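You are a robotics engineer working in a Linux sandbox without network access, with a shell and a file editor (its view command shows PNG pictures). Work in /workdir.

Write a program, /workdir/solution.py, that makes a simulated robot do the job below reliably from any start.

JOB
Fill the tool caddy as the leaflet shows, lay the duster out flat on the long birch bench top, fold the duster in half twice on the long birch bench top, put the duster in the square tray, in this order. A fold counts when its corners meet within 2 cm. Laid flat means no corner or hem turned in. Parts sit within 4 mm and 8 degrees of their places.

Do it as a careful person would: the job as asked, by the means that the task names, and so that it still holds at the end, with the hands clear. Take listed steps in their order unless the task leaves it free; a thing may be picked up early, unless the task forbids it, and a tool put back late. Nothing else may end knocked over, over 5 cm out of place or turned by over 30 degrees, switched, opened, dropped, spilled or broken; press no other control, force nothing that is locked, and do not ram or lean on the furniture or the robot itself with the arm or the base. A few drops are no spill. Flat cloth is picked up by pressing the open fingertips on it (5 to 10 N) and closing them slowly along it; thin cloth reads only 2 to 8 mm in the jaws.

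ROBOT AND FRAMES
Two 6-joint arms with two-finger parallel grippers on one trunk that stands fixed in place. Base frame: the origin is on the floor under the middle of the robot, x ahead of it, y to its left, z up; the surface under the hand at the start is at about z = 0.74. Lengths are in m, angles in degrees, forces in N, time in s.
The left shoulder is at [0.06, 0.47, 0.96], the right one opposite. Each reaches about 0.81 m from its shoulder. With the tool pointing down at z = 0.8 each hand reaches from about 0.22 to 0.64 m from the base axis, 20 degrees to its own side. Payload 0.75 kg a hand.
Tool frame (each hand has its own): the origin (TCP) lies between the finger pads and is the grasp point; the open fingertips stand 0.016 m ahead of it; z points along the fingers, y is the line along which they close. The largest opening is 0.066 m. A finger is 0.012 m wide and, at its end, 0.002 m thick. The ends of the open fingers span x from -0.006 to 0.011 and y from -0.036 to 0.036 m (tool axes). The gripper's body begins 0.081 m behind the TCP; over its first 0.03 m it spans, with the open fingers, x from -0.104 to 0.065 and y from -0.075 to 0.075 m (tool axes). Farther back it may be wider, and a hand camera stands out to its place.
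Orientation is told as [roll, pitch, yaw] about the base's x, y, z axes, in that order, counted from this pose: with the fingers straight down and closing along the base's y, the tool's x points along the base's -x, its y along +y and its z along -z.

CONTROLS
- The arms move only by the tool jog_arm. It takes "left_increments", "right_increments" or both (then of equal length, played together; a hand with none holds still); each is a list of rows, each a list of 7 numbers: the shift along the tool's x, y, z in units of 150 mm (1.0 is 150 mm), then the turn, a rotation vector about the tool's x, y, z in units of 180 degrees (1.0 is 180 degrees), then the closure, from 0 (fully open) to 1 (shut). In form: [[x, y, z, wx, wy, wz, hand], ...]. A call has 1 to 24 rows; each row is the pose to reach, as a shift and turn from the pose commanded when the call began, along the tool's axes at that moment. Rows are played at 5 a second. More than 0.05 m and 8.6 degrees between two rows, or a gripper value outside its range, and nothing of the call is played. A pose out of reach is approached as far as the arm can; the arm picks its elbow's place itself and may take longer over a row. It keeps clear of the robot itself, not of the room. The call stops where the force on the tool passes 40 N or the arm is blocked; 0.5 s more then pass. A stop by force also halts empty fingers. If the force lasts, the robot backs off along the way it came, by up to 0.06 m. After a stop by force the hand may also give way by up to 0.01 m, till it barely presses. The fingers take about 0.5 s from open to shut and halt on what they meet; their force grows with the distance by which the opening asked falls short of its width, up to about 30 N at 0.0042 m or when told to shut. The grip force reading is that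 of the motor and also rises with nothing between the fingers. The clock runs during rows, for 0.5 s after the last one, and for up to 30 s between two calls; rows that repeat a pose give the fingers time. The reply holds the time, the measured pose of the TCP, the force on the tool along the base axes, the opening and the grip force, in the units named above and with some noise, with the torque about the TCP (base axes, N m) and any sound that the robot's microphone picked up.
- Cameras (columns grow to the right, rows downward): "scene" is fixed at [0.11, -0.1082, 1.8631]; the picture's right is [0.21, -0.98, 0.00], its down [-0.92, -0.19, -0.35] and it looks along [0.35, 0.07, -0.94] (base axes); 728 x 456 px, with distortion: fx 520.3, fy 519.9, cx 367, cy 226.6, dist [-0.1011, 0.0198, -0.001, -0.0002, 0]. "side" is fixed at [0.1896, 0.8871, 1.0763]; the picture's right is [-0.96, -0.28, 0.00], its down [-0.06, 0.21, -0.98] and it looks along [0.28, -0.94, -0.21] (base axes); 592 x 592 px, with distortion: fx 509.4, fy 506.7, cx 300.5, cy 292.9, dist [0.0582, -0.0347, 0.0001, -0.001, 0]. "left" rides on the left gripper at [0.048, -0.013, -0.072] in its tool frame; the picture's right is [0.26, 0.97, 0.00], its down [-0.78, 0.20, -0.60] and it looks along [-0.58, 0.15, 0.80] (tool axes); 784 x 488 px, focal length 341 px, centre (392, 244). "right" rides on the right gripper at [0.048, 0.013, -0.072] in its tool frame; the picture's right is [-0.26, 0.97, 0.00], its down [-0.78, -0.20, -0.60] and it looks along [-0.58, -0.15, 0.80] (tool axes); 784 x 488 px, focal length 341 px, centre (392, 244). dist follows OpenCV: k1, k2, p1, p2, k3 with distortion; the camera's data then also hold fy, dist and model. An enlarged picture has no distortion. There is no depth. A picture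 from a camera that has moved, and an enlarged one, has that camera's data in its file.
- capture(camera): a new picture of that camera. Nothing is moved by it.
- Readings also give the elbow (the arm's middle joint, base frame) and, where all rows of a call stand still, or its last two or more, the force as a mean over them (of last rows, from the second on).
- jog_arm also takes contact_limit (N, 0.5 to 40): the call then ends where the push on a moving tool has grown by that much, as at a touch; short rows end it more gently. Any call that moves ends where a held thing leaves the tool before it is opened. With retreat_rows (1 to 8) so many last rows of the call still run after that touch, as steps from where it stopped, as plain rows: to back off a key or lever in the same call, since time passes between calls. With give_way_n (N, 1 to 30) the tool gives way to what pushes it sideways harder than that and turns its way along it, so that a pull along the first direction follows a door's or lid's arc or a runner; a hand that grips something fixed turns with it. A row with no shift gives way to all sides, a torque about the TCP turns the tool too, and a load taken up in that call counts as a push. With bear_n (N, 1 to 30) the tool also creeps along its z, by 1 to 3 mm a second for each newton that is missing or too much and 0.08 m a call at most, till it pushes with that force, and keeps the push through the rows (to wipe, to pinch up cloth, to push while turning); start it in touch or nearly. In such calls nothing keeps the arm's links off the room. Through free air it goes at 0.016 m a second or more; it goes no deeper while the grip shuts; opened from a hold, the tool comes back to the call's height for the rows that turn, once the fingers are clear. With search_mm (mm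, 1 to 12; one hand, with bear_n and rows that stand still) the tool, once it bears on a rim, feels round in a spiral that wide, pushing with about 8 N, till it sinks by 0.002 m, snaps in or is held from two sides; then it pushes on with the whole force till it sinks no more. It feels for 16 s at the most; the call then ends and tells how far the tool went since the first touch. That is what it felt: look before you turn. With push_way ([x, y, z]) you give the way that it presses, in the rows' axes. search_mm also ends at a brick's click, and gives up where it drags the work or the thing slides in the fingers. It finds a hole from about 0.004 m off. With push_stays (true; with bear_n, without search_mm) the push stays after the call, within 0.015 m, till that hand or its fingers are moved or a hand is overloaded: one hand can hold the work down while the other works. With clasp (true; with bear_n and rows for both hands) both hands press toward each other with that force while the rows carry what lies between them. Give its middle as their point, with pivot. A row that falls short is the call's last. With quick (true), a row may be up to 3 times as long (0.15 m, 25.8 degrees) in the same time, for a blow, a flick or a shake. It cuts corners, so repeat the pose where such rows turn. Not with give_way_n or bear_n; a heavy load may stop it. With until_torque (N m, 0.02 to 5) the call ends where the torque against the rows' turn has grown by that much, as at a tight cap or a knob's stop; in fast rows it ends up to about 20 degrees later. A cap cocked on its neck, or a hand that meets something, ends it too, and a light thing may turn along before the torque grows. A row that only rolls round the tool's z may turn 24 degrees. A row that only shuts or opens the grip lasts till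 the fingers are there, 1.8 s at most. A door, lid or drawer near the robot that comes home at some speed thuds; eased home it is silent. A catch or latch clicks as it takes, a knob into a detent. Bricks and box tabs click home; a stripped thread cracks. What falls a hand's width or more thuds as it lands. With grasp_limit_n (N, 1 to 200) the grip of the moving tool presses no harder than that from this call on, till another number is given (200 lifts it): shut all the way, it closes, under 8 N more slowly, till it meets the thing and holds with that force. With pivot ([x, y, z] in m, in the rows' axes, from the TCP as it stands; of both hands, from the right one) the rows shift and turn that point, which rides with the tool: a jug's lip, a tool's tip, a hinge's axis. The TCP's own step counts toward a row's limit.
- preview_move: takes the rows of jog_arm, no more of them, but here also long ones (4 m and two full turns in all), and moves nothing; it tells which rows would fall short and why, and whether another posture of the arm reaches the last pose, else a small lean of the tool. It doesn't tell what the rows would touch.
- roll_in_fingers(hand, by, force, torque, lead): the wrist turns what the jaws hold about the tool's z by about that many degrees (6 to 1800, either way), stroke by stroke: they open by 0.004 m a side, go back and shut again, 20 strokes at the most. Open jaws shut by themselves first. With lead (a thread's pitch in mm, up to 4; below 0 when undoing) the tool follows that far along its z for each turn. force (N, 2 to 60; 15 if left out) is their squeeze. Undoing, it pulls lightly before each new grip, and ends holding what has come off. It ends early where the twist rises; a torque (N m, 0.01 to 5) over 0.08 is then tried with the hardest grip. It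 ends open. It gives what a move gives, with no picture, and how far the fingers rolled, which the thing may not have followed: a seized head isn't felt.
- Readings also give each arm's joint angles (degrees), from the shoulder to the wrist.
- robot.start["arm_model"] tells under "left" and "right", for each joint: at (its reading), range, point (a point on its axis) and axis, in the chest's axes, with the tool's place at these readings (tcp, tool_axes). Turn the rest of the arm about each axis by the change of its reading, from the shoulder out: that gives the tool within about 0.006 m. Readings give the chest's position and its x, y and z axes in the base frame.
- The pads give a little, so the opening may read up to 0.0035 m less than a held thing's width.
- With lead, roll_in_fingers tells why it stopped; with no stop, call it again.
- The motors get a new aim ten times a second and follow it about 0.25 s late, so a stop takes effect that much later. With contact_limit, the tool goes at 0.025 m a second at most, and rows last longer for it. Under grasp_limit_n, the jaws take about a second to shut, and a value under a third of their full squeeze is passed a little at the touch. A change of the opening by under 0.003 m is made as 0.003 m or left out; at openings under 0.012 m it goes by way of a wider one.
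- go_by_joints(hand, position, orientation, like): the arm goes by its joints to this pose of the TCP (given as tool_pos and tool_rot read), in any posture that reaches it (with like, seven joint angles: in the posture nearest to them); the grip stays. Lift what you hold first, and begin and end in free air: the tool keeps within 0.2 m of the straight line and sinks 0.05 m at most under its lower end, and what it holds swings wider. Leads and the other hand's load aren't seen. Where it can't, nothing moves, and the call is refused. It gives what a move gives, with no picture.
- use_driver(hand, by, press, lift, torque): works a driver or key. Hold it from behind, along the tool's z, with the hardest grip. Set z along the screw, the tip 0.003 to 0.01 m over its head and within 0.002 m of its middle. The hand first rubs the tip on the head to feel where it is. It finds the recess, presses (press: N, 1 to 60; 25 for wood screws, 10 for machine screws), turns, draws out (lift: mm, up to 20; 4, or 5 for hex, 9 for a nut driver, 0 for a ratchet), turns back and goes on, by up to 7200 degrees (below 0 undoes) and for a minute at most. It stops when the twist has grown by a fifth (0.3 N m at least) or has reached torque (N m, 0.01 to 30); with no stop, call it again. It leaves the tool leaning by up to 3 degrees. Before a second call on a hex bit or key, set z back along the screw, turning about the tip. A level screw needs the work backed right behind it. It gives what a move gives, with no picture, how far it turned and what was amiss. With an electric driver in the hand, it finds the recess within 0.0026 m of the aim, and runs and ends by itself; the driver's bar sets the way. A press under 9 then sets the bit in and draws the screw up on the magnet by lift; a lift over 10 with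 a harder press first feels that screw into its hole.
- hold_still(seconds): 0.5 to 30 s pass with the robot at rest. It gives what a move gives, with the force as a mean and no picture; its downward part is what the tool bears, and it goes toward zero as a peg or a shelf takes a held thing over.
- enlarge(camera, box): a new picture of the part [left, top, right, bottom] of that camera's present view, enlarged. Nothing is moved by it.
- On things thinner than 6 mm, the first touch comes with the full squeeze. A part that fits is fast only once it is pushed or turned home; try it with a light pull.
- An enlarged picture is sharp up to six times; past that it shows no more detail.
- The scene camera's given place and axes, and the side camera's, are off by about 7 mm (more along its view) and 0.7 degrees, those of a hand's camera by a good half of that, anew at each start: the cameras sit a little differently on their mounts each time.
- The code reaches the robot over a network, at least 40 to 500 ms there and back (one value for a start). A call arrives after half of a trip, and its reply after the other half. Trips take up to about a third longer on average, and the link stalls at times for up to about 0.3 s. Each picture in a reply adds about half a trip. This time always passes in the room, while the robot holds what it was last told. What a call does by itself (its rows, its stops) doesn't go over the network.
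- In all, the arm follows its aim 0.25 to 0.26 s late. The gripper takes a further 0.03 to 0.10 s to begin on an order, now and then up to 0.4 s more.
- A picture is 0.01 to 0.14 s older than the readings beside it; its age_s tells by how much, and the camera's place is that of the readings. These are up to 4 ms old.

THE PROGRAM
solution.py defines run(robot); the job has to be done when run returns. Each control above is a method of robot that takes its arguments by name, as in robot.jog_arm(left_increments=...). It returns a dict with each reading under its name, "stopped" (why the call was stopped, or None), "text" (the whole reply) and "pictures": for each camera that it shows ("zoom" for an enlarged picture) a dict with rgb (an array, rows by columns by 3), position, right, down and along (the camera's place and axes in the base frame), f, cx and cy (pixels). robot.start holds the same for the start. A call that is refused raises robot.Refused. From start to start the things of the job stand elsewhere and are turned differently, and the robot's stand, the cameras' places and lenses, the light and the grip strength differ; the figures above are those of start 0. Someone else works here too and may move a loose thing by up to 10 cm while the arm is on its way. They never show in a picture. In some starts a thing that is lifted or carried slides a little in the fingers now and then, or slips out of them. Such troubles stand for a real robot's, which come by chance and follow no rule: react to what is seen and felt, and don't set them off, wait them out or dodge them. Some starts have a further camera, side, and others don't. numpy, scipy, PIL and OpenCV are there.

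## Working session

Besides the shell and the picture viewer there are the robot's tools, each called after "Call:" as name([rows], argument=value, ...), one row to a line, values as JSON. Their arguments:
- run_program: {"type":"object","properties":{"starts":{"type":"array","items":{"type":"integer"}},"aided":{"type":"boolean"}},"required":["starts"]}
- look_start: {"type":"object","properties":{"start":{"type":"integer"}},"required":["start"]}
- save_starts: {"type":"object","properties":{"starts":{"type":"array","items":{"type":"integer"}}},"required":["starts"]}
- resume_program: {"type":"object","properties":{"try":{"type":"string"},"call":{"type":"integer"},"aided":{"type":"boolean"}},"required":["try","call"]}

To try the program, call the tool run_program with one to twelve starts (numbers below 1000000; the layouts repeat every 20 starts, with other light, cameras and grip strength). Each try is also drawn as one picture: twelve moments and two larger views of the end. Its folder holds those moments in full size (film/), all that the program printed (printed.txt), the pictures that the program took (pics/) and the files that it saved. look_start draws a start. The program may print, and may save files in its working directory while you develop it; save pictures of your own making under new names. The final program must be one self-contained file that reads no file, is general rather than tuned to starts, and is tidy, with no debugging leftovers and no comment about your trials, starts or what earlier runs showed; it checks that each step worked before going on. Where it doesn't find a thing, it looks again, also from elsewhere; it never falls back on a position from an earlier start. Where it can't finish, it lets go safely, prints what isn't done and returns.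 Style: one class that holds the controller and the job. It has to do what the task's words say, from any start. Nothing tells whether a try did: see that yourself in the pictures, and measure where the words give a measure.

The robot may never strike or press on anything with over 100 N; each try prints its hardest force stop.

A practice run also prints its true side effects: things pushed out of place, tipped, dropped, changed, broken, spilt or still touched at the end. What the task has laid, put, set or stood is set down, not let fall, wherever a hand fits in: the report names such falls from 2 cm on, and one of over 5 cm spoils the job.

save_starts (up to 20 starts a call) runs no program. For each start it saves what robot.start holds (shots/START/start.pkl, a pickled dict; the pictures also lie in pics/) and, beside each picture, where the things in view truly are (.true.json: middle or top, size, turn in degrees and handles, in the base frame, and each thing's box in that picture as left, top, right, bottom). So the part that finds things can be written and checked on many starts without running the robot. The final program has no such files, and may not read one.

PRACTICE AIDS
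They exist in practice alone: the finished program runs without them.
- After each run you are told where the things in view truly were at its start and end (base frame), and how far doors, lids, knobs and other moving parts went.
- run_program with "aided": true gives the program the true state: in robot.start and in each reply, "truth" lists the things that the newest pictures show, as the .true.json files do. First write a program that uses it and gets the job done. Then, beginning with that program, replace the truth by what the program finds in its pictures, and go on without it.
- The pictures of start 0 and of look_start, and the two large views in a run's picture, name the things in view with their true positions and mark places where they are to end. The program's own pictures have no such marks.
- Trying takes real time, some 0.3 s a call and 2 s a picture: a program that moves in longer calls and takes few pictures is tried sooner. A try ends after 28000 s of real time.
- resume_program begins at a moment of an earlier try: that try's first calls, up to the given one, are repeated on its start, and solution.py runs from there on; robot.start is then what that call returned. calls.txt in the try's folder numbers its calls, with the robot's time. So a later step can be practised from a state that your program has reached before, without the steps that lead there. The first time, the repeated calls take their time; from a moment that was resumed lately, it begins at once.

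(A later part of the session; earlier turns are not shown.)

```bash
cd /workdir; cat parts/00_head.py parts/50_cloth_moves.py
```

```text
"""Fill the tool caddy, then flatten the duster, fold it twice and put it in the tray.

Lengths are in metres, angles in radians unless a name says otherwise, and poses are
4 x 4 matrices in the base frame.
"""
from collections import namedtuple
from itertools import permutations, product
from types import SimpleNamespace as Record

import cv2
import numpy as np
from scipy import ndimage
from scipy.optimize import least_squares
from scipy.spatial.transform import Rotation

# The robot.
HANDS = ("left", "right")
SIDE = {"left": -1.0, "right": 1.0}
DEGREE = np.pi / 180
UP = np.array([0.0, 0.0, 1.0])
FINGERS_DOWN = np.diag([-1.0, 1.0, -1.0])
FLANGE = np.array([[0.0, 0.0, 1.0], [0.0, 1.0, 0.0], [-1.0, 0.0, 0.0]])
JOINT_LOW = DEGREE * np.array([-165, -95, 34, -100, 20, -168])
JOINT_HIGH = DEGREE * np.array([165, 64, 165, 100, 120, 168])
JOINT_PLAY = DEGREE * np.array([[-0.3, -0.75, -0.4, -0.14, -0.14, -0.14],
                                [0.3, 0.5, 0.3, 0.14, 0.14, 0.14]])
JOINT_GIVE = 0.42 * DEGREE
PARKED = DEGREE * np.array([80, -20, 115, 0, 85, 0])
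STAND = (0.2, 0.85)
REACH = 0.768
PINCH_REACH = 0.68
FULL_OPENING = 0.066
FINGERTIP = 0.016
HAND_CAMERA = np.array([0.048, 0.0, -0.072])

# The bench and the things on it.
BENCH = 0.74
BOARD = np.array([0.30, 0.25, 0.009])
CADDY = np.array([0.092, 0.172, 0.034])
BOARD_TOP = BENCH + BOARD[2]
CADDY_TOP = BOARD_TOP + CADDY[2]
TRAY = np.array([0.23, 0.23, 0.025])
WOOD = np.array([0.28, -0.42])
GREY = np.array([-0.03, 0.05, 5.02])
# The caddy's holes as the leaflet shows them from above, and the coloured rings round them.
HOLES = {
    "red tube": (0.023, -0.056), "blue tube": (0.023, 0.0), "black tube": (0.023, 0.056),
    "yellow tube": (-0.023, 0.056), "dropper": (-0.023, 0.0), "punch": (-0.023, -0.056),
}
RINGS = {
    "red tube": (0.01685, (0.90, 0.46)), "blue tube": (0.01685, (-0.96, 1.13)),
    "black tube": (0.01685, (-0.27, 0.46)), "yellow tube": (0.01685, (-0.07, -0.77)),
    "punch": (0.01285, (-1.04, 0.31)),
}
# The parts, in the leaflet's order. Each is a profile of (height, half width, material up to there).
PARTS = {colour + " tube": [(0, 0.012, colour), (0.001, 0.013, colour), (0.032, 0.013, colour),
                            (0.049, 0.013, "white"), (0.067, 0.0133, colour), (0.068, 0.0124, colour),
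                            (0.068, 0, colour)] for colour in ("red", "blue", "black", "yellow")}
PARTS["dropper"] = [(0, 0.0105, "cream"), (0.0015, 0.012, "cream"), (0.0505, 0.012, "cream"),
                    (0.052, 0.0105, "cream"), (0.052, 0.0075, "cream"), (0.0615, 0.0075, "white"),
                    (0.066, 0.0032, "white"), (0.08, 0.0016, "white"), (0.08, 0, "white")]
PARTS["punch"] = [(0, 0.0078, "teal"), (0.0012, 0.009, "teal"), (0.0505, 0.009, "teal"),
                  (0.0595, 0.004, "teal"), (0.0595, 0.002, "teal"), (0.084, 0.002, "steel"),
                  (0.084, 0, "steel")]
# Materials: their tint, how pale it may look, and the range of their brightness (see shades).
MATERIALS = {
    "red": (1.15, 0.05, 0.4, 3.8, 5.2), "blue": (-0.68, 0.72, 0.5, 4.0, 5.3),
    "yellow": (0.22, -1.22, 0.55, 4.0, 5.3), "teal": (-0.82, -0.03, 0.5, 4.0, 5.1),
    "black": (0.02, 0.01, 0, 3.0, 4.2), "white": (0.02, -0.04, 0, 5.15, 6.0),
    "cream": (0.09, -0.34, 0.85, 4.6, 5.5), "steel": (0.01, -0.04, 0, 4.2, 5.1),
}
HOLE_DEPTH = 0.024
GRIP_HEIGHT = 0.05
LEANS = (-65, -55, -45, 0, 20, 45, 55, 65)
DUSTER = 0.30
STAGGER = 0.004  # The first fold is laid so far to the left, as the second one pushes its inner layer out.
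INSETS = (0.0, 0.01, -0.007, 0.02, 0.032)  # By how much a grip may be moved along a hem to find room.
MOST_LAYS = 30
LEEWAYS = (0.0,) * 7 + (0.002, 0.004, 0.007)  # For judging the folds, from round to round.
STEPS = ["fill the caddy", "lay the duster flat", "fold it once", "fold it again", "put it in the tray"]
CORNERS = np.array([(-1, 1, 0), (-1, -1, 0), (1, -1, 0), (1, 1, 0)])

# A place to pinch cloth: the opening, the degrees that the pleat may be off, how sure it is to be a
# corner, the slope by which the fingertip on that side is to stand lower than the other, the way
# toward the fingertip that is to stand still while the jaws close, and the berth to give the tray.
Grip = namedtuple("Grip", "point width leeway trust dip still berth",
                  defaults=(0.0, np.zeros(3), np.zeros(3), 0.004))


def turn(vector):
    """The rotation matrix of a rotation vector."""
    return cv2.Rodrigues(np.array(vector, float))[0]


def turn_of(axes):
    """The rotation vector of a rotation matrix."""
    return Rotation.from_matrix(axes).as_rotvec()


def frame(position=(0, 0, 0), axes=np.eye(3)):
    pose = np.eye(4)
    pose[:3, :3], pose[:3, 3] = axes, position
    return pose


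def nudge(six):
    """The pose made of a shift and a rotation vector."""
    return frame(six[:3], turn(six[3:]))


def difference(start, end):
    """The shift and rotation vector from one pose to another, in the axes of the first."""
    step = np.linalg.inv(start) @ end
    return np.r_[step[:3, 3], turn_of(step[:3, :3])]


def carry(pose, points):
    return np.asarray(points) @ pose[:3, :3].T + pose[:3, 3]


def shifted(pose, shift):
    return frame(pose[:3, 3] + shift, pose[:3, :3])


def at_height(point, height):
    return np.array([point[0], point[1], height])


def pointing(yaw=0.0, lean=0.0, roll=0.0):
    """Tool axes with the fingers down, leaning toward the heading yaw."""
    return turn([0, 0, yaw]) @ turn([0, -lean, 0]) @ turn([roll, 0, 0]) @ FINGERS_DOWN


def length(vectors):
    return np.linalg.norm(vectors, axis=-1)


def unit(vectors):
    return vectors / np.maximum(length(vectors), 1e-12)[..., None]


def heading(vector):
    return np.arctan2(vector[1], vector[0])


def wrapped(angle):
    return (angle + np.pi) % (2 * np.pi) - np.pi


def spin(angle):
    return frame(axes=turn(angle * UP))


def circle(count):
    angles = np.arange(count) * 2 * np.pi / count
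    return np.c_[np.cos(angles), np.sin(angles), np.zeros(count)]


def shades(rgb, blur=0.7):
    """Per pixel: log red over green, log blue over green, and log brightness."""
    logs = np.log(cv2.GaussianBlur(rgb.astype(np.float32), (0, 0), blur) + 10)
    red, green, blue = cv2.split(logs)
    return cv2.merge([red - green, blue - green, (red + green + blue) / 3])


def likeness(colours, materials):
    """From 0 to 1, how well shades fit rows of the table of materials."""
    materials = np.asarray(materials)
    tint, bright = materials[..., :2], colours[..., 2]
    share = np.clip((colours[..., :2] * tint).sum(-1) / (tint ** 2).sum(-1), materials[..., 2], 1.15)
    hue = length(colours[..., :2] - share[..., None] * tint) / (0.11 + 0.08 * length(tint))
    light = (bright - np.clip(bright, materials[..., 3], materials[..., 4])) / 0.25
    return np.nan_to_num(np.exp(-(hue ** 2 + light ** 2) / 2))


def project(view, points, pose=None):
    """The pixels of points in a view, whose camera may be given another pose."""
    pose = view.pose if pose is None else pose
    local = (np.asarray(points) - pose[:3, 3]) @ pose[:3, :3]
    plane = local[..., :2] / np.maximum(local[..., 2:], 1e-3)
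    if view.bend is not None:
        square = np.minimum((plane ** 2).sum(-1, keepdims=True), 2.0)
        plane = plane * (1 + view.bend[0] * square + view.bend[1] * square ** 2)
    return plane * view.focal + view.centre


def sample(image, pixels):
    """The image's values at pixels, NaN outside it."""
    count = pixels.size // 2
    grid = np.resize(pixels.astype(np.float32), (count // 1000 + 1, 1000, 2))
    values = cv2.remap(image, grid, None, cv2.INTER_LINEAR, borderValue=(np.nan,) * 4)
    return values.reshape(-1, *image.shape[2:])[:count].reshape(pixels.shape[:-1] + image.shape[2:])


def ground(low, high, height, cell):
    """A grid of points on a level plane; rows go along x and columns along y."""
    x, y = np.meshgrid(np.arange(low[0], high[0], cell), np.arange(low[1], high[1], cell),
                       indexing="ij")
    return np.dstack([x, y, np.full_like(x, height)])


def annulus(inner, outer, cell):
    """A filter kernel that averages between two radii."""
    reach = int(0.026 / cell)
    radius = np.hypot(*np.mgrid[-reach:reach + 1, -reach:reach + 1]) * cell
    kernel = ((radius >= inner) & (radius <= outer)).astype(np.float32)
    return kernel / kernel.sum()


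def mesh(profile):
    """The facets of a part, and each facet's four borders, which run anticlockwise round it."""
    rims = [(0, 0, profile[0][2])]
    for height, radius, material in profile:
        pieces = 1 + int((height - rims[-1][0]) / 0.007)
        rims += [(*rim, material) for rim in np.linspace(rims[-1][:2], (height, radius), pieces + 1)[1:]]
    spokes = circle(24)
    square = np.minimum(1 / np.abs(spokes).max(1, keepdims=True), 1.34)
    corners = np.array([spokes * radius * (square if material == "cream" and radius > 0.01 else 1)
                        + height * UP for height, radius, material in rims])
    onward = np.roll(corners, -1, 1)
    starts = np.array([corners[:-1], onward[:-1], onward[1:], corners[1:]]).reshape(4, -1, 3)
    index = np.arange(starts.shape[1]).reshape(-1, 24)
    beyond = np.array([np.r_[index[:1], index[:-1]], np.roll(index, -1, 1),
                       np.r_[index[1:], index[-1:]], np.roll(index, 1, 1)]).ravel()
    middles, normals = starts.mean(0), np.cross(starts[2] - starts[0], starts[3] - starts[1])
    own = np.tile(index.ravel(), 4)
    materials = np.repeat([MATERIALS[material] for *_, material in rims[1:]], 24, 0)
    return Record(height=profile[-1][0], radius=profile[1][1], middles=middles, normals=normals,
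                  own=own, beyond=beyond, materials=materials[own],
                  differ=(materials[own] != materials[beyond]).any(1),
                  convex=((middles[beyond] - middles[own]) * normals[own]).sum(1) < 1e-12,
                  ends=np.stack([starts, np.roll(starts, -1, 0)], 2).reshape(-1, 2, 3))

    # ---- Seeing and handling cloth ----

    def choose_ground(self):
        """Fix the near left corner of the square between board and tray on which the duster is laid."""
        board = carry(self.board, CORNERS * BOARD / 2)
        spare = board[:, 1].min() - carry(self.tray, CORNERS * TRAY / 2)[:, 1].max() - DUSTER
        self.origin = np.array([max(board[:, 0].min() - 0.01, STAND[0] + 0.09),
                                board[:, 1].min() - np.clip(spare / 2, 0.01, 0.025), BENCH])

    def spot(self, ahead, across, height=0.0):
        """A point over the duster's square, counted from its near left corner."""
        return self.origin + (ahead, -across, height)

    def find_cloth(self, middle, reach, cell):
        """A view of the whole duster, a grid on the bench, its shades, and which of it is duster."""
        for _ in range(5):
            low, high = middle[:2] - reach, middle[:2] + reach
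            view = self.look_down(low, high)
            grid = ground(low, high, BENCH + 0.003, cell)
            colours = np.nan_to_num(sample(view.shades, project(view, grid)))
            blue = colours[..., 1]
            yellow = np.median(blue[(blue < -0.1) & (blue > -0.5)]) - blue
            labels, _ = ndimage.label(ndimage.binary_opening(yellow > 0.17, iterations=2))
            sizes = np.bincount(labels[(labels > 0) & (yellow > 0.45)], minlength=1)
            mask = ndimage.binary_fill_holes(labels == sizes.argmax())
            if sizes.max() * cell ** 2 < 0.002:
                middle, reach = self.spot(0.25, 0.15), (0.4, 0.7)
            elif mask.sum() > mask[3:-3, 3:-3].sum() or np.max(reach) > 0.5:
                middle, reach = grid[mask].mean(0), 0.33
            else:
                return view, grid, colours, mask
        raise RuntimeError("the duster was not found")

    def see_cloth(self, middle=None, reach=0.3):
        """The duster's outline as seen from above, with its tips and its corners from the near left on."""
        self.park(*set(HANDS) - set(self.pleats))
        cell = 0.001
        view, grid, colours, mask = self.find_cloth(self.spot(0.19, 0.19) if middle is None else middle, reach, cell)
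        contour = max(cv2.findContours(np.uint8(mask), cv2.RETR_EXTERNAL, cv2.CHAIN_APPROX_NONE)[0],
                      key=len)[:, 0, ::-1]
        core = ndimage.binary_erosion(mask, iterations=4)
        cloth = Record(view=view, outline=grid[tuple(contour.T)], inside=grid[core], light=colours[core, 2], lines=None,
                       middle=grid[mask].mean(0), share=mask.sum() * (cell / DUSTER) ** 2,
                       yaw=((cv2.minAreaRect(np.float32(contour))[2] + 45) % 90 - 45) * DEGREE)
        cover = cv2.filter2D(np.float32(mask), -1, annulus(0, 0.025, cell))[tuple(contour.T)]
        cover = ndimage.gaussian_filter1d(cover, 2, mode="wrap")
        peaks = (cover == ndimage.minimum_filter1d(cover, 41, mode="wrap")) & (cover < 0.45)
        cloth.tips = [self.describe_tip(cloth, index) for index in np.flatnonzero(peaks)]
        self.find_corners(cloth)
        return cloth

    def describe_tip(self, cloth, index):
        """A point of the outline, the way into the cloth, and how much it looks like a bare corner."""
        point = cloth.outline[index]
        ways = [[unit(np.subtract(*cloth.outline.take(index + way * np.array(arc), 0, mode="wrap")))
                 for way in (-1, 1)] for arc in ((22, 4), (75, 25))]
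        angle, broad = (np.degrees(np.arccos(np.clip(before @ after, -1, 1))) for before, after in ways)
        near = np.argsort(length(cloth.inside - point))[:400]
        square = max(np.exp(-((angle - 91) / 14) ** 2), 0.7 * np.exp(-((broad - 91) / 14) ** 2))
        return Record(point=point, index=index, angle=angle,
                      inward=unit(unit(cloth.inside[near].mean(0) - point) + sum(ways[0])),
                      trust=square * min(1.0, 0.04 / cloth.light[near].std()))

    def find_corners(self, cloth):
        """Where the duster's sides would meet, where its outline ends toward there, and the gaps between."""
        axes, corners, ends = turn(cloth.yaw * UP), [], []
        for signs in CORNERS:
            points = cloth.outline @ axes * signs
            near = length(points - points[points.sum(1).argmax()]) < 0.05
            corners.append(at_height(axes @ (points[near].max(0) * signs), BENCH))
            outward = cloth.outline @ turn(np.clip(cloth.yaw, -0.2, 0.2) * UP) @ signs
            ends.append(at_height(cloth.outline[outward > outward.max() - 0.002].mean(0), BENCH))
        cloth.corners, cloth.ends = np.array(corners), np.array(ends)
        cloth.gaps = length((cloth.outline - cloth.corners[:, None])[..., :2]).min(1)
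        cloth.sides = length(np.roll(cloth.corners, -1, 0) - cloth.corners)

    def fingertip(self, hand):
        return carry(self.pose(hand), FINGERTIP * UP)

    def outward(self, hand, point):
        return heading(point - self.links[hand].shoulder)

    def plan_pinch(self, hand, grip, along, other=None, either_way=False):
< truncated lines 317-364 >
...,
                                                                 FINGERTIP * UP)[2] for step in np.eye(6)])
        return joints + JOINT_GIVE * force * sinks / 0.001

    def pinch(self, *plans, again=True):
        """Take the cloth with one or both hands, if need be `again`; tells whether all took it."""
        self.pleats.update({plan.hand: plan for plan in plans})
        self.park(*set(HANDS) - set(self.pleats))
        for plan in plans:
            self.closure[plan.hand] = 1 - plan.width / FULL_OPENING
        self.move({plan.hand: self.route(plan.hand, shifted(plan.pose, 0.05 * UP), 0.87) for plan in plans})
        self.gather(plans)
        if empty := [plan for plan in plans if again and not self.has_cloth(plan.hand)]:
            self.move({plan.hand: shifted(plan.pose, 0.035 * UP) for plan in empty}, stride=0.015)
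            self.set_opening([plan.hand for plan in empty], empty[0].width + 0.006)
            self.gather(empty)
        taken = all(map(self.has_cloth, self.pleats))
        self.misses = 0 if taken else self.misses + 1
        return taken

    def gather(self, plans, force=4):
        """Press the open fingertips on the cloth and close them along it."""
        self.move({plan.hand: shifted(plan.pose, 0.012 * UP) for plan in plans}, stride=0.015)
        lows, courses, closings = {}, {}, {}
        for plan in plans:
            hand = plan.hand
            self.trim(hand, FINGERTIP * UP, plan.point, 0.0015, 2)
            lows[hand] = shifted(self.pose(hand), UP * (BENCH - self.fingertip(hand)[2]))
            touch, press = self.inverse(hand, lows[hand]), self.pressing(hand, lows[hand], force)
            lows[hand] = shifted(lows[hand], plan.sweep)
            swept = self.pressing(hand, lows[hand], force)
            courses[hand] = [*np.linspace(self.joints(hand), touch, 3)[1:], *np.linspace(touch, press, 4), press,
                             *np.linspace(press, swept, 9), swept, swept]
            closings[hand] = np.r_[[self.closure[hand]] * 8, np.linspace(self.closure[hand], 1, 9), 1]
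        if self.play(courses, closings, grasp_limit_n=25):
            self.play({hand: course[-3:] for hand, course in courses.items()})
        self.move({hand: shifted(low, 0.006 * UP) for hand, low in lows.items()}, stride=0.005)
        self.pinched(*plans)

    def smooth(self, pin, outward):
        """Pin the cloth with one fingertip while the other one strokes it outward; tells if there was room."""
        hands = sorted(HANDS, key=lambda hand: length(pin - self.links[hand].shoulder))
        plans = (self.plan_pinch(hand, Grip(pin + outward * width / 2, width, leeway, 0.0, -2.5 * DEGREE * outward),
                                 heading(outward) + np.pi / 2, either_way=True)
                 for leeway, width, hand in product((15, 45), (0.066, 0.054), hands))
        plan = next(filter(None, plans), None)
        if plan:
            widths = np.linspace(0.004, plan.width, 10)
            outward = at_height(plan.pose[:3, 1], 0) * np.sign(plan.pose[:3, 1] @ outward)
            self.rub(plan.hand, [shifted(plan.pose, outward * (width - plan.width) / 2) for width in widths], widths)
        return plan is not None

    def corner_stroke(self, cloth, own):
        """Where to pin the duster and which way to stroke it, for a corner that is turned in."""
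        outward = turn(cloth.yaw * UP) @ unit(CORNERS[own])
        return cloth.corners[own] - min(2 * cloth.gaps[own] + 0.015, 0.06) * outward, outward

    def slide(self, cloth, shift, swing=0.0):
        """Press both fingertips on the duster near its leading edge, and draw and turn it on the bench."""
        way = unit(shift)
        point = cloth.middle + way * (((cloth.outline - cloth.middle) @ way).max() - 0.045)
        hands = sorted(HANDS, key=lambda hand: length(point - self.links[hand].shoulder))
        plans = (self.plan_pinch(hand, Grip(point, 0.06, 30), heading(way), either_way=True) for hand in hands)
        plan = next(filter(None, plans), None)
        if plan:
            hand, lever = plan.hand, plan.pose[:3, 3] - at_height(cloth.middle, BENCH)
            poses = [frame(plan.pose[:3, 3] + part * shift + turn(part * swing * UP) @ lever - lever,
                           turn(part * swing * UP) @ plan.pose[:3, :3])
                     for part in np.linspace(0, 1, 4 + int(length(shift) / 0.008))]
            self.rub(hand, poses, [plan.width] * len(poses))
            for grip in self.released:
                grip.point = grip.point + shift

    def rub(self, hand, poses, widths):
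        """Press the fingertips lightly on the cloth, take them through poses and openings, and lift them."""
        self.park(*set(HANDS) - {hand})
        self.closure[hand] = 1 - widths[0] / FULL_OPENING
        self.move({hand: self.route(hand, shifted(poses[0], 0.05 * UP), 0.85) + [shifted(poses[0], 0.015 * UP)]})
        rows = [self.pressing(hand, pose, 2) for pose in poses]
        self.play({hand: [*np.linspace(self.joints(hand), rows[0], 6)[1:], *rows, rows[-1]]},
                  {hand: 1 - np.r_[[widths[0]] * 5, widths, widths[-1]] / FULL_OPENING})
        self.move({hand: self.eased(hand, shifted(self.pose(hand), 0.05 * UP))}, stride=0.015)

    def has_cloth(self, hand):
        return 0.00025 < self.opening(hand) < 0.016

    def holding_pose(self, hand, point):
        """The tool pose with the fingertips at a point and the pleat about as wanted."""
        outward, pleat = self.outward(hand, point), self.pleats[hand]
        axes = turn(pleat.tilt) @ pointing(np.clip(pleat.yaw, outward - 2.3, outward + 2.3))
        return self.eased(hand, frame(point - FINGERTIP * axes[:, 2], axes), FINGERTIP, 0.06)

    def lead_cloth(self, paths, stride=0.025):
        """Take fingertips through points; tells whether the hands still have the cloth."""
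        paths = {hand: list(path) for hand, path in paths.items()}
        for _ in range(3):
            if not all(map(self.has_cloth, paths)):
                return False
            if not self.move({hand: [self.holding_pose(hand, point) for point in path]
                              for hand, path in paths.items()}, stride):
                break
            hand, path = next(iter(paths.items()))
            here = self.fingertip(hand)
            legs = [length(here - a) + length(here - b) - length(a - b) for a, b in zip(path, path[1:])]
            done = 1 + int(np.argmin(legs)) if legs and min(legs) < 0.01 else 0
            paths = {hand: path[done:] for hand, path in paths.items()}
        return all(map(self.has_cloth, paths))

    def let_go(self):
        """Open the hands that are at the cloth and lift them; what still hangs is laid down first."""
        if not self.pleats:
            return
        holding = [hand for hand in self.pleats if self.has_cloth(hand)]
        if len(holding) == 1:
            ahead, _, height = self.fingertip(holding[0]) - self.origin
            if height > 0.045 or ahead < 0:
                self.unhand(set(self.pleats) - set(holding))
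                self.park(*set(HANDS) - set(holding))
                self.lead_cloth({holding[0]: [self.spot(0.2, 0.14, max(height, 0.15)), self.spot(0.05, 0.06, 0.012)]})
        if not self.misses:
            self.released = [Record(point=at_height(self.fingertip(hand), BENCH), trust=self.pleats[hand].trust)
                             for hand in holding]
        self.unhand(list(self.pleats))

    def unhand(self, hands):
        if hands:
            self.set_opening(hands, 0.024, 3)
            self.move({hand: [self.eased(hand, shifted(self.pose(hand), height * UP)) for height in (0.012, 0.07)]
                       for hand in hands})
            self.pleats = {hand: pleat for hand, pleat in self.pleats.items() if hand not in hands}

    def drag_out(self, plan):
        """Let the duster hang from one tip and lay it out behind that tip."""
        if self.pinch(plan) and self.lead_cloth({"right": [self.fingertip("right") + 0.15 * UP]}):
            plan.yaw = wrapped(plan.yaw - plan.along - 50 * DEGREE) + 15 * DEGREE
            self.lead_cloth({"right": [self.spot(*point) for point in (
                (0.24, 0.28, 0.44), (0.42, 0.35, 0.44), (0.42, 0.33, 0.39),
                (0.3, 0.235, 0.3), (0.07, 0.075, 0.06), (0.02, 0.04, 0.012))]}, 0.031)
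        self.let_go()

    def lead_pair(self, paths, span):
        """Take the hands, `span` apart, through the same points (ahead, height) or each through its own."""
        paths = np.broadcast_to(paths, (2, *np.shape(paths)[-2:]))
        widths = np.sqrt(np.maximum(span ** 2 - length(paths[0] - paths[1]) ** 2, min(span, 0.2) ** 2))
        return self.lead_cloth({hand: [self.spot(ahead, (DUSTER + SIDE[hand] * width) / 2, height)
                                       for (ahead, height), width in zip(path, widths)]
                                for hand, path in zip(HANDS, paths)})

    def hoist(self, left, right):
        """Lift the pinched duster clear of the bench and draw it taut; tells how far apart the hands are."""
        apart = self.fingertip("right") - self.fingertip("left")
        span = min(length(apart) - 0.01, 0.265)
        middle = (self.fingertip("right") + self.fingertip("left")) / 2
        swing = wrapped(-np.pi / 2 - heading(apart))
        steps = 1 + int(abs(swing) / 0.5)
        for step in range(steps + 1):
            centre = middle + step / steps * (self.spot(0.12, DUSTER / 2) - middle)
            centre[2] = BENCH + 0.14 + 0.2 * step / steps
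            half = span / 2 * turn(swing * step / steps * UP) @ unit(at_height(apart, 0))
            for plan in (left, right):
                plan.yaw += swing / steps * (step > 0)
            self.lead_cloth({hand: [centre + SIDE[hand] * half] for hand in HANDS}, 0.031)
        for span in np.linspace(min(span + 0.012, 0.265), 0.266, 2 + int((0.255 - span) / 0.014)):
            self.lead_pair([(0.12, 0.34)], span)
            apart = length(self.fingertip("left") - self.fingertip("right"))
            if span - apart > 0.007:
                return apart
        return span

    def far_hem(self, cloth):
        """The middle of the duster's far hem, the way along it to the right, and the way beyond it."""
        along = unit(cloth.ends[2] - cloth.ends[3])
        return cloth.ends[2:].mean(0), along, np.cross(UP, along)

    def grip_depths(self, cloth):
        """How far the left and the right hand's fingertips are from the far hem."""
        middle, _, onward = self.far_hem(cloth)
        return np.array([(middle - self.fingertip(hand)) @ onward for hand in HANDS])

    def far_hem_is_whole(self, cloth):
        tips = [self.describe_tip(cloth, length(cloth.outline - end).argmin()) for end in cloth.ends[2:]]
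        return 0.255 < length(cloth.ends[2] - cloth.ends[3]) < 0.31 and self.crookedness(cloth, *tips) < 0.02

    def spread(self, plans):
        """Hold the duster by two points and lay it down, square and taut, by drawing it toward the robot."""
        if self.pinch(*plans):
            span = self.hoist(*plans)
            shoulder = self.links["left"].shoulder - self.origin
            far = min(0.36, self.board[0, 3] + 0.235 - self.origin[0],
                      shoulder[0] + np.sqrt(REACH ** 2 - (shoulder[1] + (DUSTER - span) / 2) ** 2))
            if self.lead_pair([(far - 0.06, 0.345), (far, 0.31), (far - 0.05, 0.255), (far - 0.135, 0.195),
                               (0.04, 0.06), (0.02, 0.02)], span):
                cloth = self.see_cloth()
                depths = self.grip_depths(cloth)
                self.say('hems', (DUSTER - depths) * 1000, round(cloth.yaw / DEGREE), round(span, 3), self.far_hem_is_whole(cloth))
                if self.far_hem_is_whole(cloth) and 0.13 < depths.min() < min(0.235, far - 0.095):
                    return self.fetch(span, depths)
                # Only a duster that lies broadly on the bench may be drawn as far as the bench's edge.
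                broad = cloth.share > 0.55 and depths.min() > 0.2
                self.lead_pair([(np.clip(far - 0.335, -0.025, 0.02) if broad else 0.02, 0.01)], span)
        self.let_go()

    def reach_of_far_hem(self, cloth, spare):
        """How far ahead the far hem may lie for the left hand to get at its corner with some reach to spare."""
        shoulder = self.links["left"].shoulder
        square = (PINCH_REACH - spare) ** 2 - (shoulder[1] - cloth.ends[3, 1] + 0.016) ** 2
        return np.clip(shoulder[0] + np.sqrt(max(square, 0.0)) - self.origin[0], 0.145 - 2 * spare, 0.19 - spare)

    def draw_near(self, span, depths, spare=0.0, goal=0.18):
        """Lift the held hem until the far one has slid within reach; gives the duster as it is seen then."""
        excess = np.minimum(depths - goal - 0.01, 0.1)
        for _ in range(4):
            if not self.lead_pair([[(-0.01 - min(more, 0.0), np.clip(more / 0.7, 0.012, 0.23))]
                                   for more in excess], span):
                return None
            cloth = self.see_cloth()
            misses = cloth.ends[:1:-1, 0] - self.origin[0] - self.reach_of_far_hem(cloth, spare) - (0, 1.5 * spare)
            self.say('draw', excess * 1000, misses * 1000)
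            if (misses < (0.005, 0.013)).all():
                break
            excess += (0.85 - 10 * spare) * misses
        return cloth

    def fetch(self, span, depths):
        """Draw the far hem within reach by the held one, and lay that one down in a loose fold."""
        if cloth := self.draw_near(span, depths, 0.015):
            # The far hem should stay bare, but the fold must not hang far over the bench's edge.
            far = cloth.ends[:1:-1, 0] - self.origin[0]
            brink = self.board[0, 3] - BOARD[0] / 2 - 0.065 - self.origin[0]
            limits = np.maximum(far.min() - 0.08, 2 * brink + 0.28 - far)
            tips = [self.fingertip(hand) - self.origin for hand in HANDS]
            self.lead_pair([[(ahead + min(0.7 * height * out, max(0.0, limit - ahead)), 0.012 + 0.7 * height * up)
                             for out, up in ((0, 1), (0.5, 0.75), (1, 0.05))]
                            for (ahead, _, height), limit in zip(tips, limits)], span)
        self.let_go()
        cloth = self.see_cloth()
        for own in (2, 3):
            if 0.012 < cloth.gaps[own] < 0.04:
                self.say('SMOOTH', own, own)
                self.smooth(*self.corner_stroke(cloth, own))
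        self.released, self.fetched = [Record(point=end, trust=0.0) for end in cloth.ends[:2]], True

    def take_near_hem(self, plans, again=True):
        """Pinch the near corners and hold them square; tells how far apart they are, or None."""
        if not self.pinch(*plans, again=again):
            return None
        apart = plans[1].point - plans[0].point
        for plan in plans:
            plan.yaw += wrapped(-np.pi / 2 - heading(apart))
        return min(length(apart), 0.268)
```

```bash
cd /workdir; sed -n 80,132p parts/50_cloth_moves.py; cat parts/60_flatten.py; cat build.py; cat dev/stub_loop.py
```

```text
    def outward(self, hand, point):
        return heading(point - self.links[hand].shoulder)

    def plan_pinch(self, hand, grip, along, other=None, either_way=False):
        """A pinch of a pleat with about the heading `along`, clear of all else; None if there is no room."""
        outward, point = self.outward(hand, grip.point), at_height(grip.point, BENCH)
        options = [(abs(lean) + 0.03 * swerve ** 2 + 12 * (1 - np.cos(along + (swerve + flip) * DEGREE - outward))
                    + (0 if either_way else flip / 4), along + (swerve + flip) * DEGREE, lean * DEGREE, swerve * DEGREE)
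                   for swerve, flip, lean in product(range(-grip.leeway, grip.leeway + 1, 15),
                                                     (0,) if other else (0, 180), range(-35, 36, 7))]
        points = self.gripper(grip.width)
        for _, yaw, lean, swerve in sorted(options):
            axes = pointing(yaw, lean)
            axes = turn(np.cross(UP, axes[:, 1]) * (axes[:, 1] @ grip.dip)) @ axes
            pose = frame(point - FINGERTIP * axes[:, 2], axes)
            if self.slack(hand, pose, shifted(pose, 0.05 * UP)) > 0.03:
                outside = carry(pose, points)
                if self.clearance(outside, berth=grip.berth) > 0.002 and (
                        other is None or length(outside[:, None] - other.outside).min() > 0.04):
                    return Record(hand=hand, point=point, pose=pose, outside=outside, width=grip.width,
                                  trust=grip.trust, along=along, yaw=outward + wrapped(yaw - outward),
                                  sweep=at_height(axes[:, 1], 0) * (axes[:, 1] @ grip.still) * grip.width / 2,
                                  swerve=swerve, tilt=np.zeros(3))
        return None

    def plan_pair(self, left, right, insets=(0.0,)):
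        """Pinches for both hands with their pleats in line, moved inward by the first insets that give room."""
        along, plans = unit(right.point - left.point), [None]
        for hand, grip in zip(HANDS, (left, right)):
            options = (self.plan_pinch(hand, grip._replace(point=grip.point - SIDE[hand] * inset * along),
                                       heading(along), plans[-1]) for inset in insets)
            plans.append(next(filter(None, options), None))
            if plans[-1] is None:
                return None
        return plans[1:]

    def tip_grip(self, tip):
        """A deep grip just inside a tip."""
        depth = min(0.0125 / np.sin(tip.angle * DEGREE / 2 + 0.01), 0.024) + 0.005 * min(self.misses, 2)
        return Grip(tip.point + depth * tip.inward, 0.036, 75, tip.trust, berth=0.012)

    def hem_grip(self, cloth, corner, toward, trust=0.0, inset=0.016):
        """A shallow grip of the hem that runs from a corner toward a point."""
        along = unit(at_height(toward - corner, 0))
        inward = unit(np.cross(UP, along) * (np.cross(UP, along) @ (cloth.middle - corner)))
        point = cloth.outline[length(cloth.outline - corner - inset * along + 0.006 * inward).argmin()]
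        return Grip(point + (0.004 + 0.004 * min(self.misses, 2)) * inward, 0.028, 30, trust, -2 * DEGREE * inward)

    def pressing(self, hand, pose, force):
        """The joint angles to command so that the fingertips press straight down at a pose."""
        joints = self.inverse(hand, pose)
        sinks = np.array([carry(pose, FINGERTIP * UP)[2] - carry(self.forward(hand, joints + 0.001 * step),

    # ---- Laying the duster flat ----

    def crookedness(self, cloth, left, right):
        """How far the nearer part of the outline strays from the line between two tips."""
        across = np.cross(UP, unit(right.point - left.point))
        offsets = np.roll((cloth.outline - left.point) @ across, -left.index)
        arcs = np.split(offsets, [(right.index - left.index) % len(offsets)])
        return min(np.abs(arc).max() for arc in arcs)

    def recall_tips(self, cloth):
        """A tip that was just held is as likely a corner as before; the one that trailed last is one."""
        for tip in cloth.tips:
            away = min((length(tip.point - grip.point) for grip in self.released), default=1.0)
            tip.fresh = away > 0.06
        for grip in self.released:
            near = [tip for tip in cloth.tips if length(tip.point - grip.point) < 0.06]
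            if near:
                tip = min(near, key=lambda tip: tip.angle)
                tip.trust = max(grip.trust * (1.0 if tip.angle < 105 else 0.5), tip.trust * (cloth.share > 0.8))
        if self.released and cloth.tips:
            first, last = self.released[0].point, self.released[-1].point
            along = unit(last - first)
            tail = max(cloth.tips, key=lambda tip: length(tip.point - first - along * (along @ (tip.point - first))))
            tail.trust = max(tail.trust, 0.75 * np.exp(-(max(0.0, tail.angle - 100) / 20) ** 2))

    def edge_grips(self, cloth):
        """Pairs of tips with a straight piece of hem between them, each with its merit."""
        for left, right in permutations(cloth.tips, 2):
            span = length(left.point - right.point)
            if 0.17 < span < 0.32 and (left.fresh or right.fresh):
                crooked = self.crookedness(cloth, left, right)
                merit = (0.4 + 1.1 * left.trust + 0.9 * right.trust + 8 * min(0.0, span - 0.27)
                         + 0.7 * (span > (0.255 if left.fresh and right.fresh else 0.284))
                         - min(max(0.0, crooked - 0.012) / 0.03, 1.0))
                yield Record(merit=merit, grips=[self.hem_grip(cloth, tip.point, other.point, tip.trust)
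                                                 for tip, other in ((left, right), (right, left))])

    def kite_grips(self, cloth):
        """The head of a duster that was drawn out by a corner, and a point on its broader flank."""
        for head in cloth.tips:
            rays = cloth.outline - head.point
            tail = rays[length(rays).argmax()]
            if length(tail) > 0.335 and head.angle < 100 and len(self.released) == 1:
                flanks = np.flatnonzero(np.abs(length(rays) - 0.27) < 0.005)
                widths = rays[flanks] @ np.cross(UP, unit(tail))
                flank = self.describe_tip(cloth, flanks[np.abs(widths).argmax()])
                head.trust, flank.trust = max(head.trust, min(0.9, (length(tail) - 0.33) / 0.07)), 0.0
                yield Record(merit=0.3 + 1.3 * head.trust + 12 * min(widths.max(), -widths.min(), 0.035),
                             grips=[self.tip_grip(head), self.tip_grip(flank)])

    def corner_grips(self, cloth, *pair):
        """Grips at both ends of the hem between two corners."""
        trusts = [max((tip.trust for tip in cloth.tips if length(tip.point - corner) < 0.03), default=0.0)
                  for corner in cloth.corners]
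        return [self.hem_grip(cloth, cloth.corners[own], cloth.corners[other], trusts[own])
                for own, other in (pair, pair[::-1])]

    def open_further(self, cloth, daring):
        """Choose the most promising way to lay the duster out anew, and do it."""
        self.recall_tips(cloth)
        ways = [Record(merit=tip.trust + 2 * length(tip.point - cloth.middle) - max(tip.angle, 70) / 200
                       + 0.4 * tip.fresh - 2 * max(0.0, cloth.share - 0.55), grips=[self.tip_grip(tip)],
                       along=heading(tip.inward)) for tip in cloth.tips]
        ways += [Record(merit=-2.0, grips=[Grip(point, 0.036, 90)], along=0.0)
                 for point in cloth.inside[self.chance.integers(len(cloth.inside), size=12)]]
        if cloth.share > 0.3:
            ways += self.edge_grips(cloth)
        if cloth.share > 0.36:
            ways += self.kite_grips(cloth)
        if self.fetched and cloth.share > 0.38 and 0.265 < cloth.sides[2] < 0.31 and cloth.gaps[2:].max() < 0.04:
            ways.append(Record(merit=1.9, grips=self.corner_grips(cloth, 3, 2)))
        near, self.fetched = cloth.share > 0.5 and self.plan_pair(*self.corner_grips(cloth, 0, 1), INSETS), False
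        if near:
            ways.append(Record(merit=2.5 * cloth.share - 1.4, grips=self.corner_grips(cloth, 0, 1)))
            ways.append(Record(merit=10 * cloth.share - 6.8, grips=[]))
        for way in ways:
            way.merit += daring * self.chance.normal()
        while ways:
            way = ways.pop(np.argmax([way.merit for way in ways]))
            if not way.grips:
                self.say('FETCH', round(way.merit, 1))
                span = self.take_near_hem(near)
                return self.fetch(span, self.grip_depths(cloth)) if span else self.let_go()
            if len(way.grips) == 1:
                if plan := self.plan_pinch("right", way.grips[0], way.along, either_way=True):
                    self.say('DRAG', round(way.merit, 1), round(plan.trust, 1))
                    return self.drag_out(plan)
            elif plans := self.plan_pair(*way.grips, INSETS):
                self.say('SPREAD', round(way.merit, 1), *[round(plan.trust, 1) for plan in plans])
                return self.spread(plans)
            elif near and length([grip.point for grip in way.grips] - cloth.ends[:1:-1]).max() < 0.04:
                ways.append(Record(merit=way.merit - (0.3 if cloth.share > 0.8 else 1.0), grips=[]))

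    def strokes(self, cloth):
        """Strokes (name, pin, way) for the hems and corners that may be turned in, the likeliest first."""
        pairs = [(1, 2), (0, 3), (0, 0), (1, 1), (2, 2), (3, 3), (2, 1), (3, 0), (1, 0), (0, 1), (2, 3), (3, 2)]
        for own, other in pairs:
            corner, side = cloth.corners[own], cloth.corners[own] - cloth.corners[other]
            if own == other and cloth.gaps[own] > 0.009:
                yield (own, other), *self.corner_stroke(cloth, own)
            elif own != other and length(side) < 0.286:
                outward, inward = unit(side), unit(cloth.middle - corner)
                aside = unit(inward - outward * (outward @ inward))
                yield (own, other), corner - 0.045 * outward + 0.018 * aside, outward

    def stroke_out(self, cloth):
        """Smooth a nearly flat duster for as long as that helps; gives it as it is seen then."""
        done, fruitless = [], 0
        while fruitless < 3 and cloth.share > 0.75 and cloth.sides.min() > 0.22 and cloth.sides.max() < 0.31:
            stroke = next((stroke for stroke in self.strokes(cloth) if stroke[0] not in done), None)
            if stroke is None:
                break
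            done.append(stroke[0])
            if self.smooth(*stroke[1:]):
                self.say('SMOOTH', *stroke[0])
                before, cloth = cloth, self.see_cloth()
                gain = max((cloth.sides - before.sides).max(), (before.gaps - cloth.gaps).max())
                fruitless = (fruitless + 1) * (gain < 0.004)
        return cloth

    def is_flat(self, cloth, leeway=0.0):
        return (cloth.share > 0.93 - 3 * leeway and cloth.sides.min() > 0.28 - leeway
                and cloth.gaps.max() < 0.014 + leeway)

    def flatten(self):
        """Lay the duster out and smooth it until it is flat; gives it as it is seen then."""
        best, stale = 0.0, 0
        for lays in range(MOST_LAYS):
            self.find_tray()
            cloth = self.see_cloth()
            self.mark(f'it{self.n}')
            short = self.origin[0] - cloth.corners[:2, 0].min()
            if cloth.share > 0.75 and short > 0.012:
                self.say('SLIDE', round(short * 1000))
                self.slide(cloth, np.array([short + 0.012, 0, 0]))
                cloth = self.see_cloth()
            cloth = self.stroke_out(cloth)
            if self.is_flat(cloth, 0.001 * max(0, lays - 8)):
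                return cloth
            best, stale = max(best, cloth.share), (stale + 1) * (cloth.share < best + 0.02)
            self.open_further(cloth, min(0.05 + 0.05 * stale, 0.4))
        raise RuntimeError("the duster did not come out flat")
# build.py [final]: joins parts/*.py into dev/job.py (and, without the debug calls, into solution.py with "final")
import ast,glob,sys
src='\n'.join(open(f).read().rstrip('\n')+'\n' for f in sorted(glob.glob('/workdir/parts/*.py')))
src=src.replace('\n\n\n\n','\n\n\n')
compile(src,'job.py','exec')
open('/workdir/dev/job.py','w').write(src)
DEBUG={'say','check','side','pinched','tails','mark','meet','detail','under'}
L=src.split('\n')
cuts=[n for n in ast.walk(ast.parse(src)) if isinstance(n,ast.Expr) and isinstance(n.value,ast.Call) and isinstance(n.value.func,ast.Attribute) and n.value.func.attr in DEBUG and getattr(n.value.func.value,'id','')=='self']
for n in sorted(cuts,key=lambda n:(-n.lineno,-n.col_offset)):
    assert n.lineno==n.end_lineno
    l=L[n.lineno-1]; a,b=l[:n.col_offset],l[n.end_col_offset:]; assert not b.strip(),l
    L[n.lineno-1]=a[:-2] if a.endswith('; ') else None
    assert a.endswith('; ') or not a.strip()
out='\n'.join(l for l in L if l is not None).replace('\n\n\n    # ----','\n\n    # ----')
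compile(out,'final.py','exec'); open('/workdir/dev/final.py','w').write(out)
if 'final' in sys.argv: open('/workdir/solution.py','w').write(out)
print(len(src.splitlines()),'lines',len(out.splitlines()),'final;',sum(len(l)>120 for l in out.split('\n')),'over 120')
import sys,os; sys.path.insert(0,'/workdir/dev')
from exp import *
import job
job.LEEWAYS=(0.,)*9
class Late(Exception): pass
class X(Exp):
    def late(s): return time.time()-s.t0>2750 or os.path.exists('/workdir/v/stop')
    def find_tray(s):
        if s.late() and not s.folding: raise Late()
        return super().find_tray()
    folding=False
    def flatten(s):
        s.folding=False; c=super().flatten(); s.folding=not s.late(); return c
def main(s):
    s.prepare(); s.fill_caddy(); s.mark('caddy')
    while True:
        try: s.do_duster(); s.say('DONE'); s.released=[Record(point=c,trust=0.) for c in s.see_cloth(s.tray[:3,3]).corners[:3]]
        except RuntimeError as e: s.say('TROUBLE',repr(e)); s.let_go(); return
        except Late: return
        s.dump()
def run(robot): X(robot).go(main)
```

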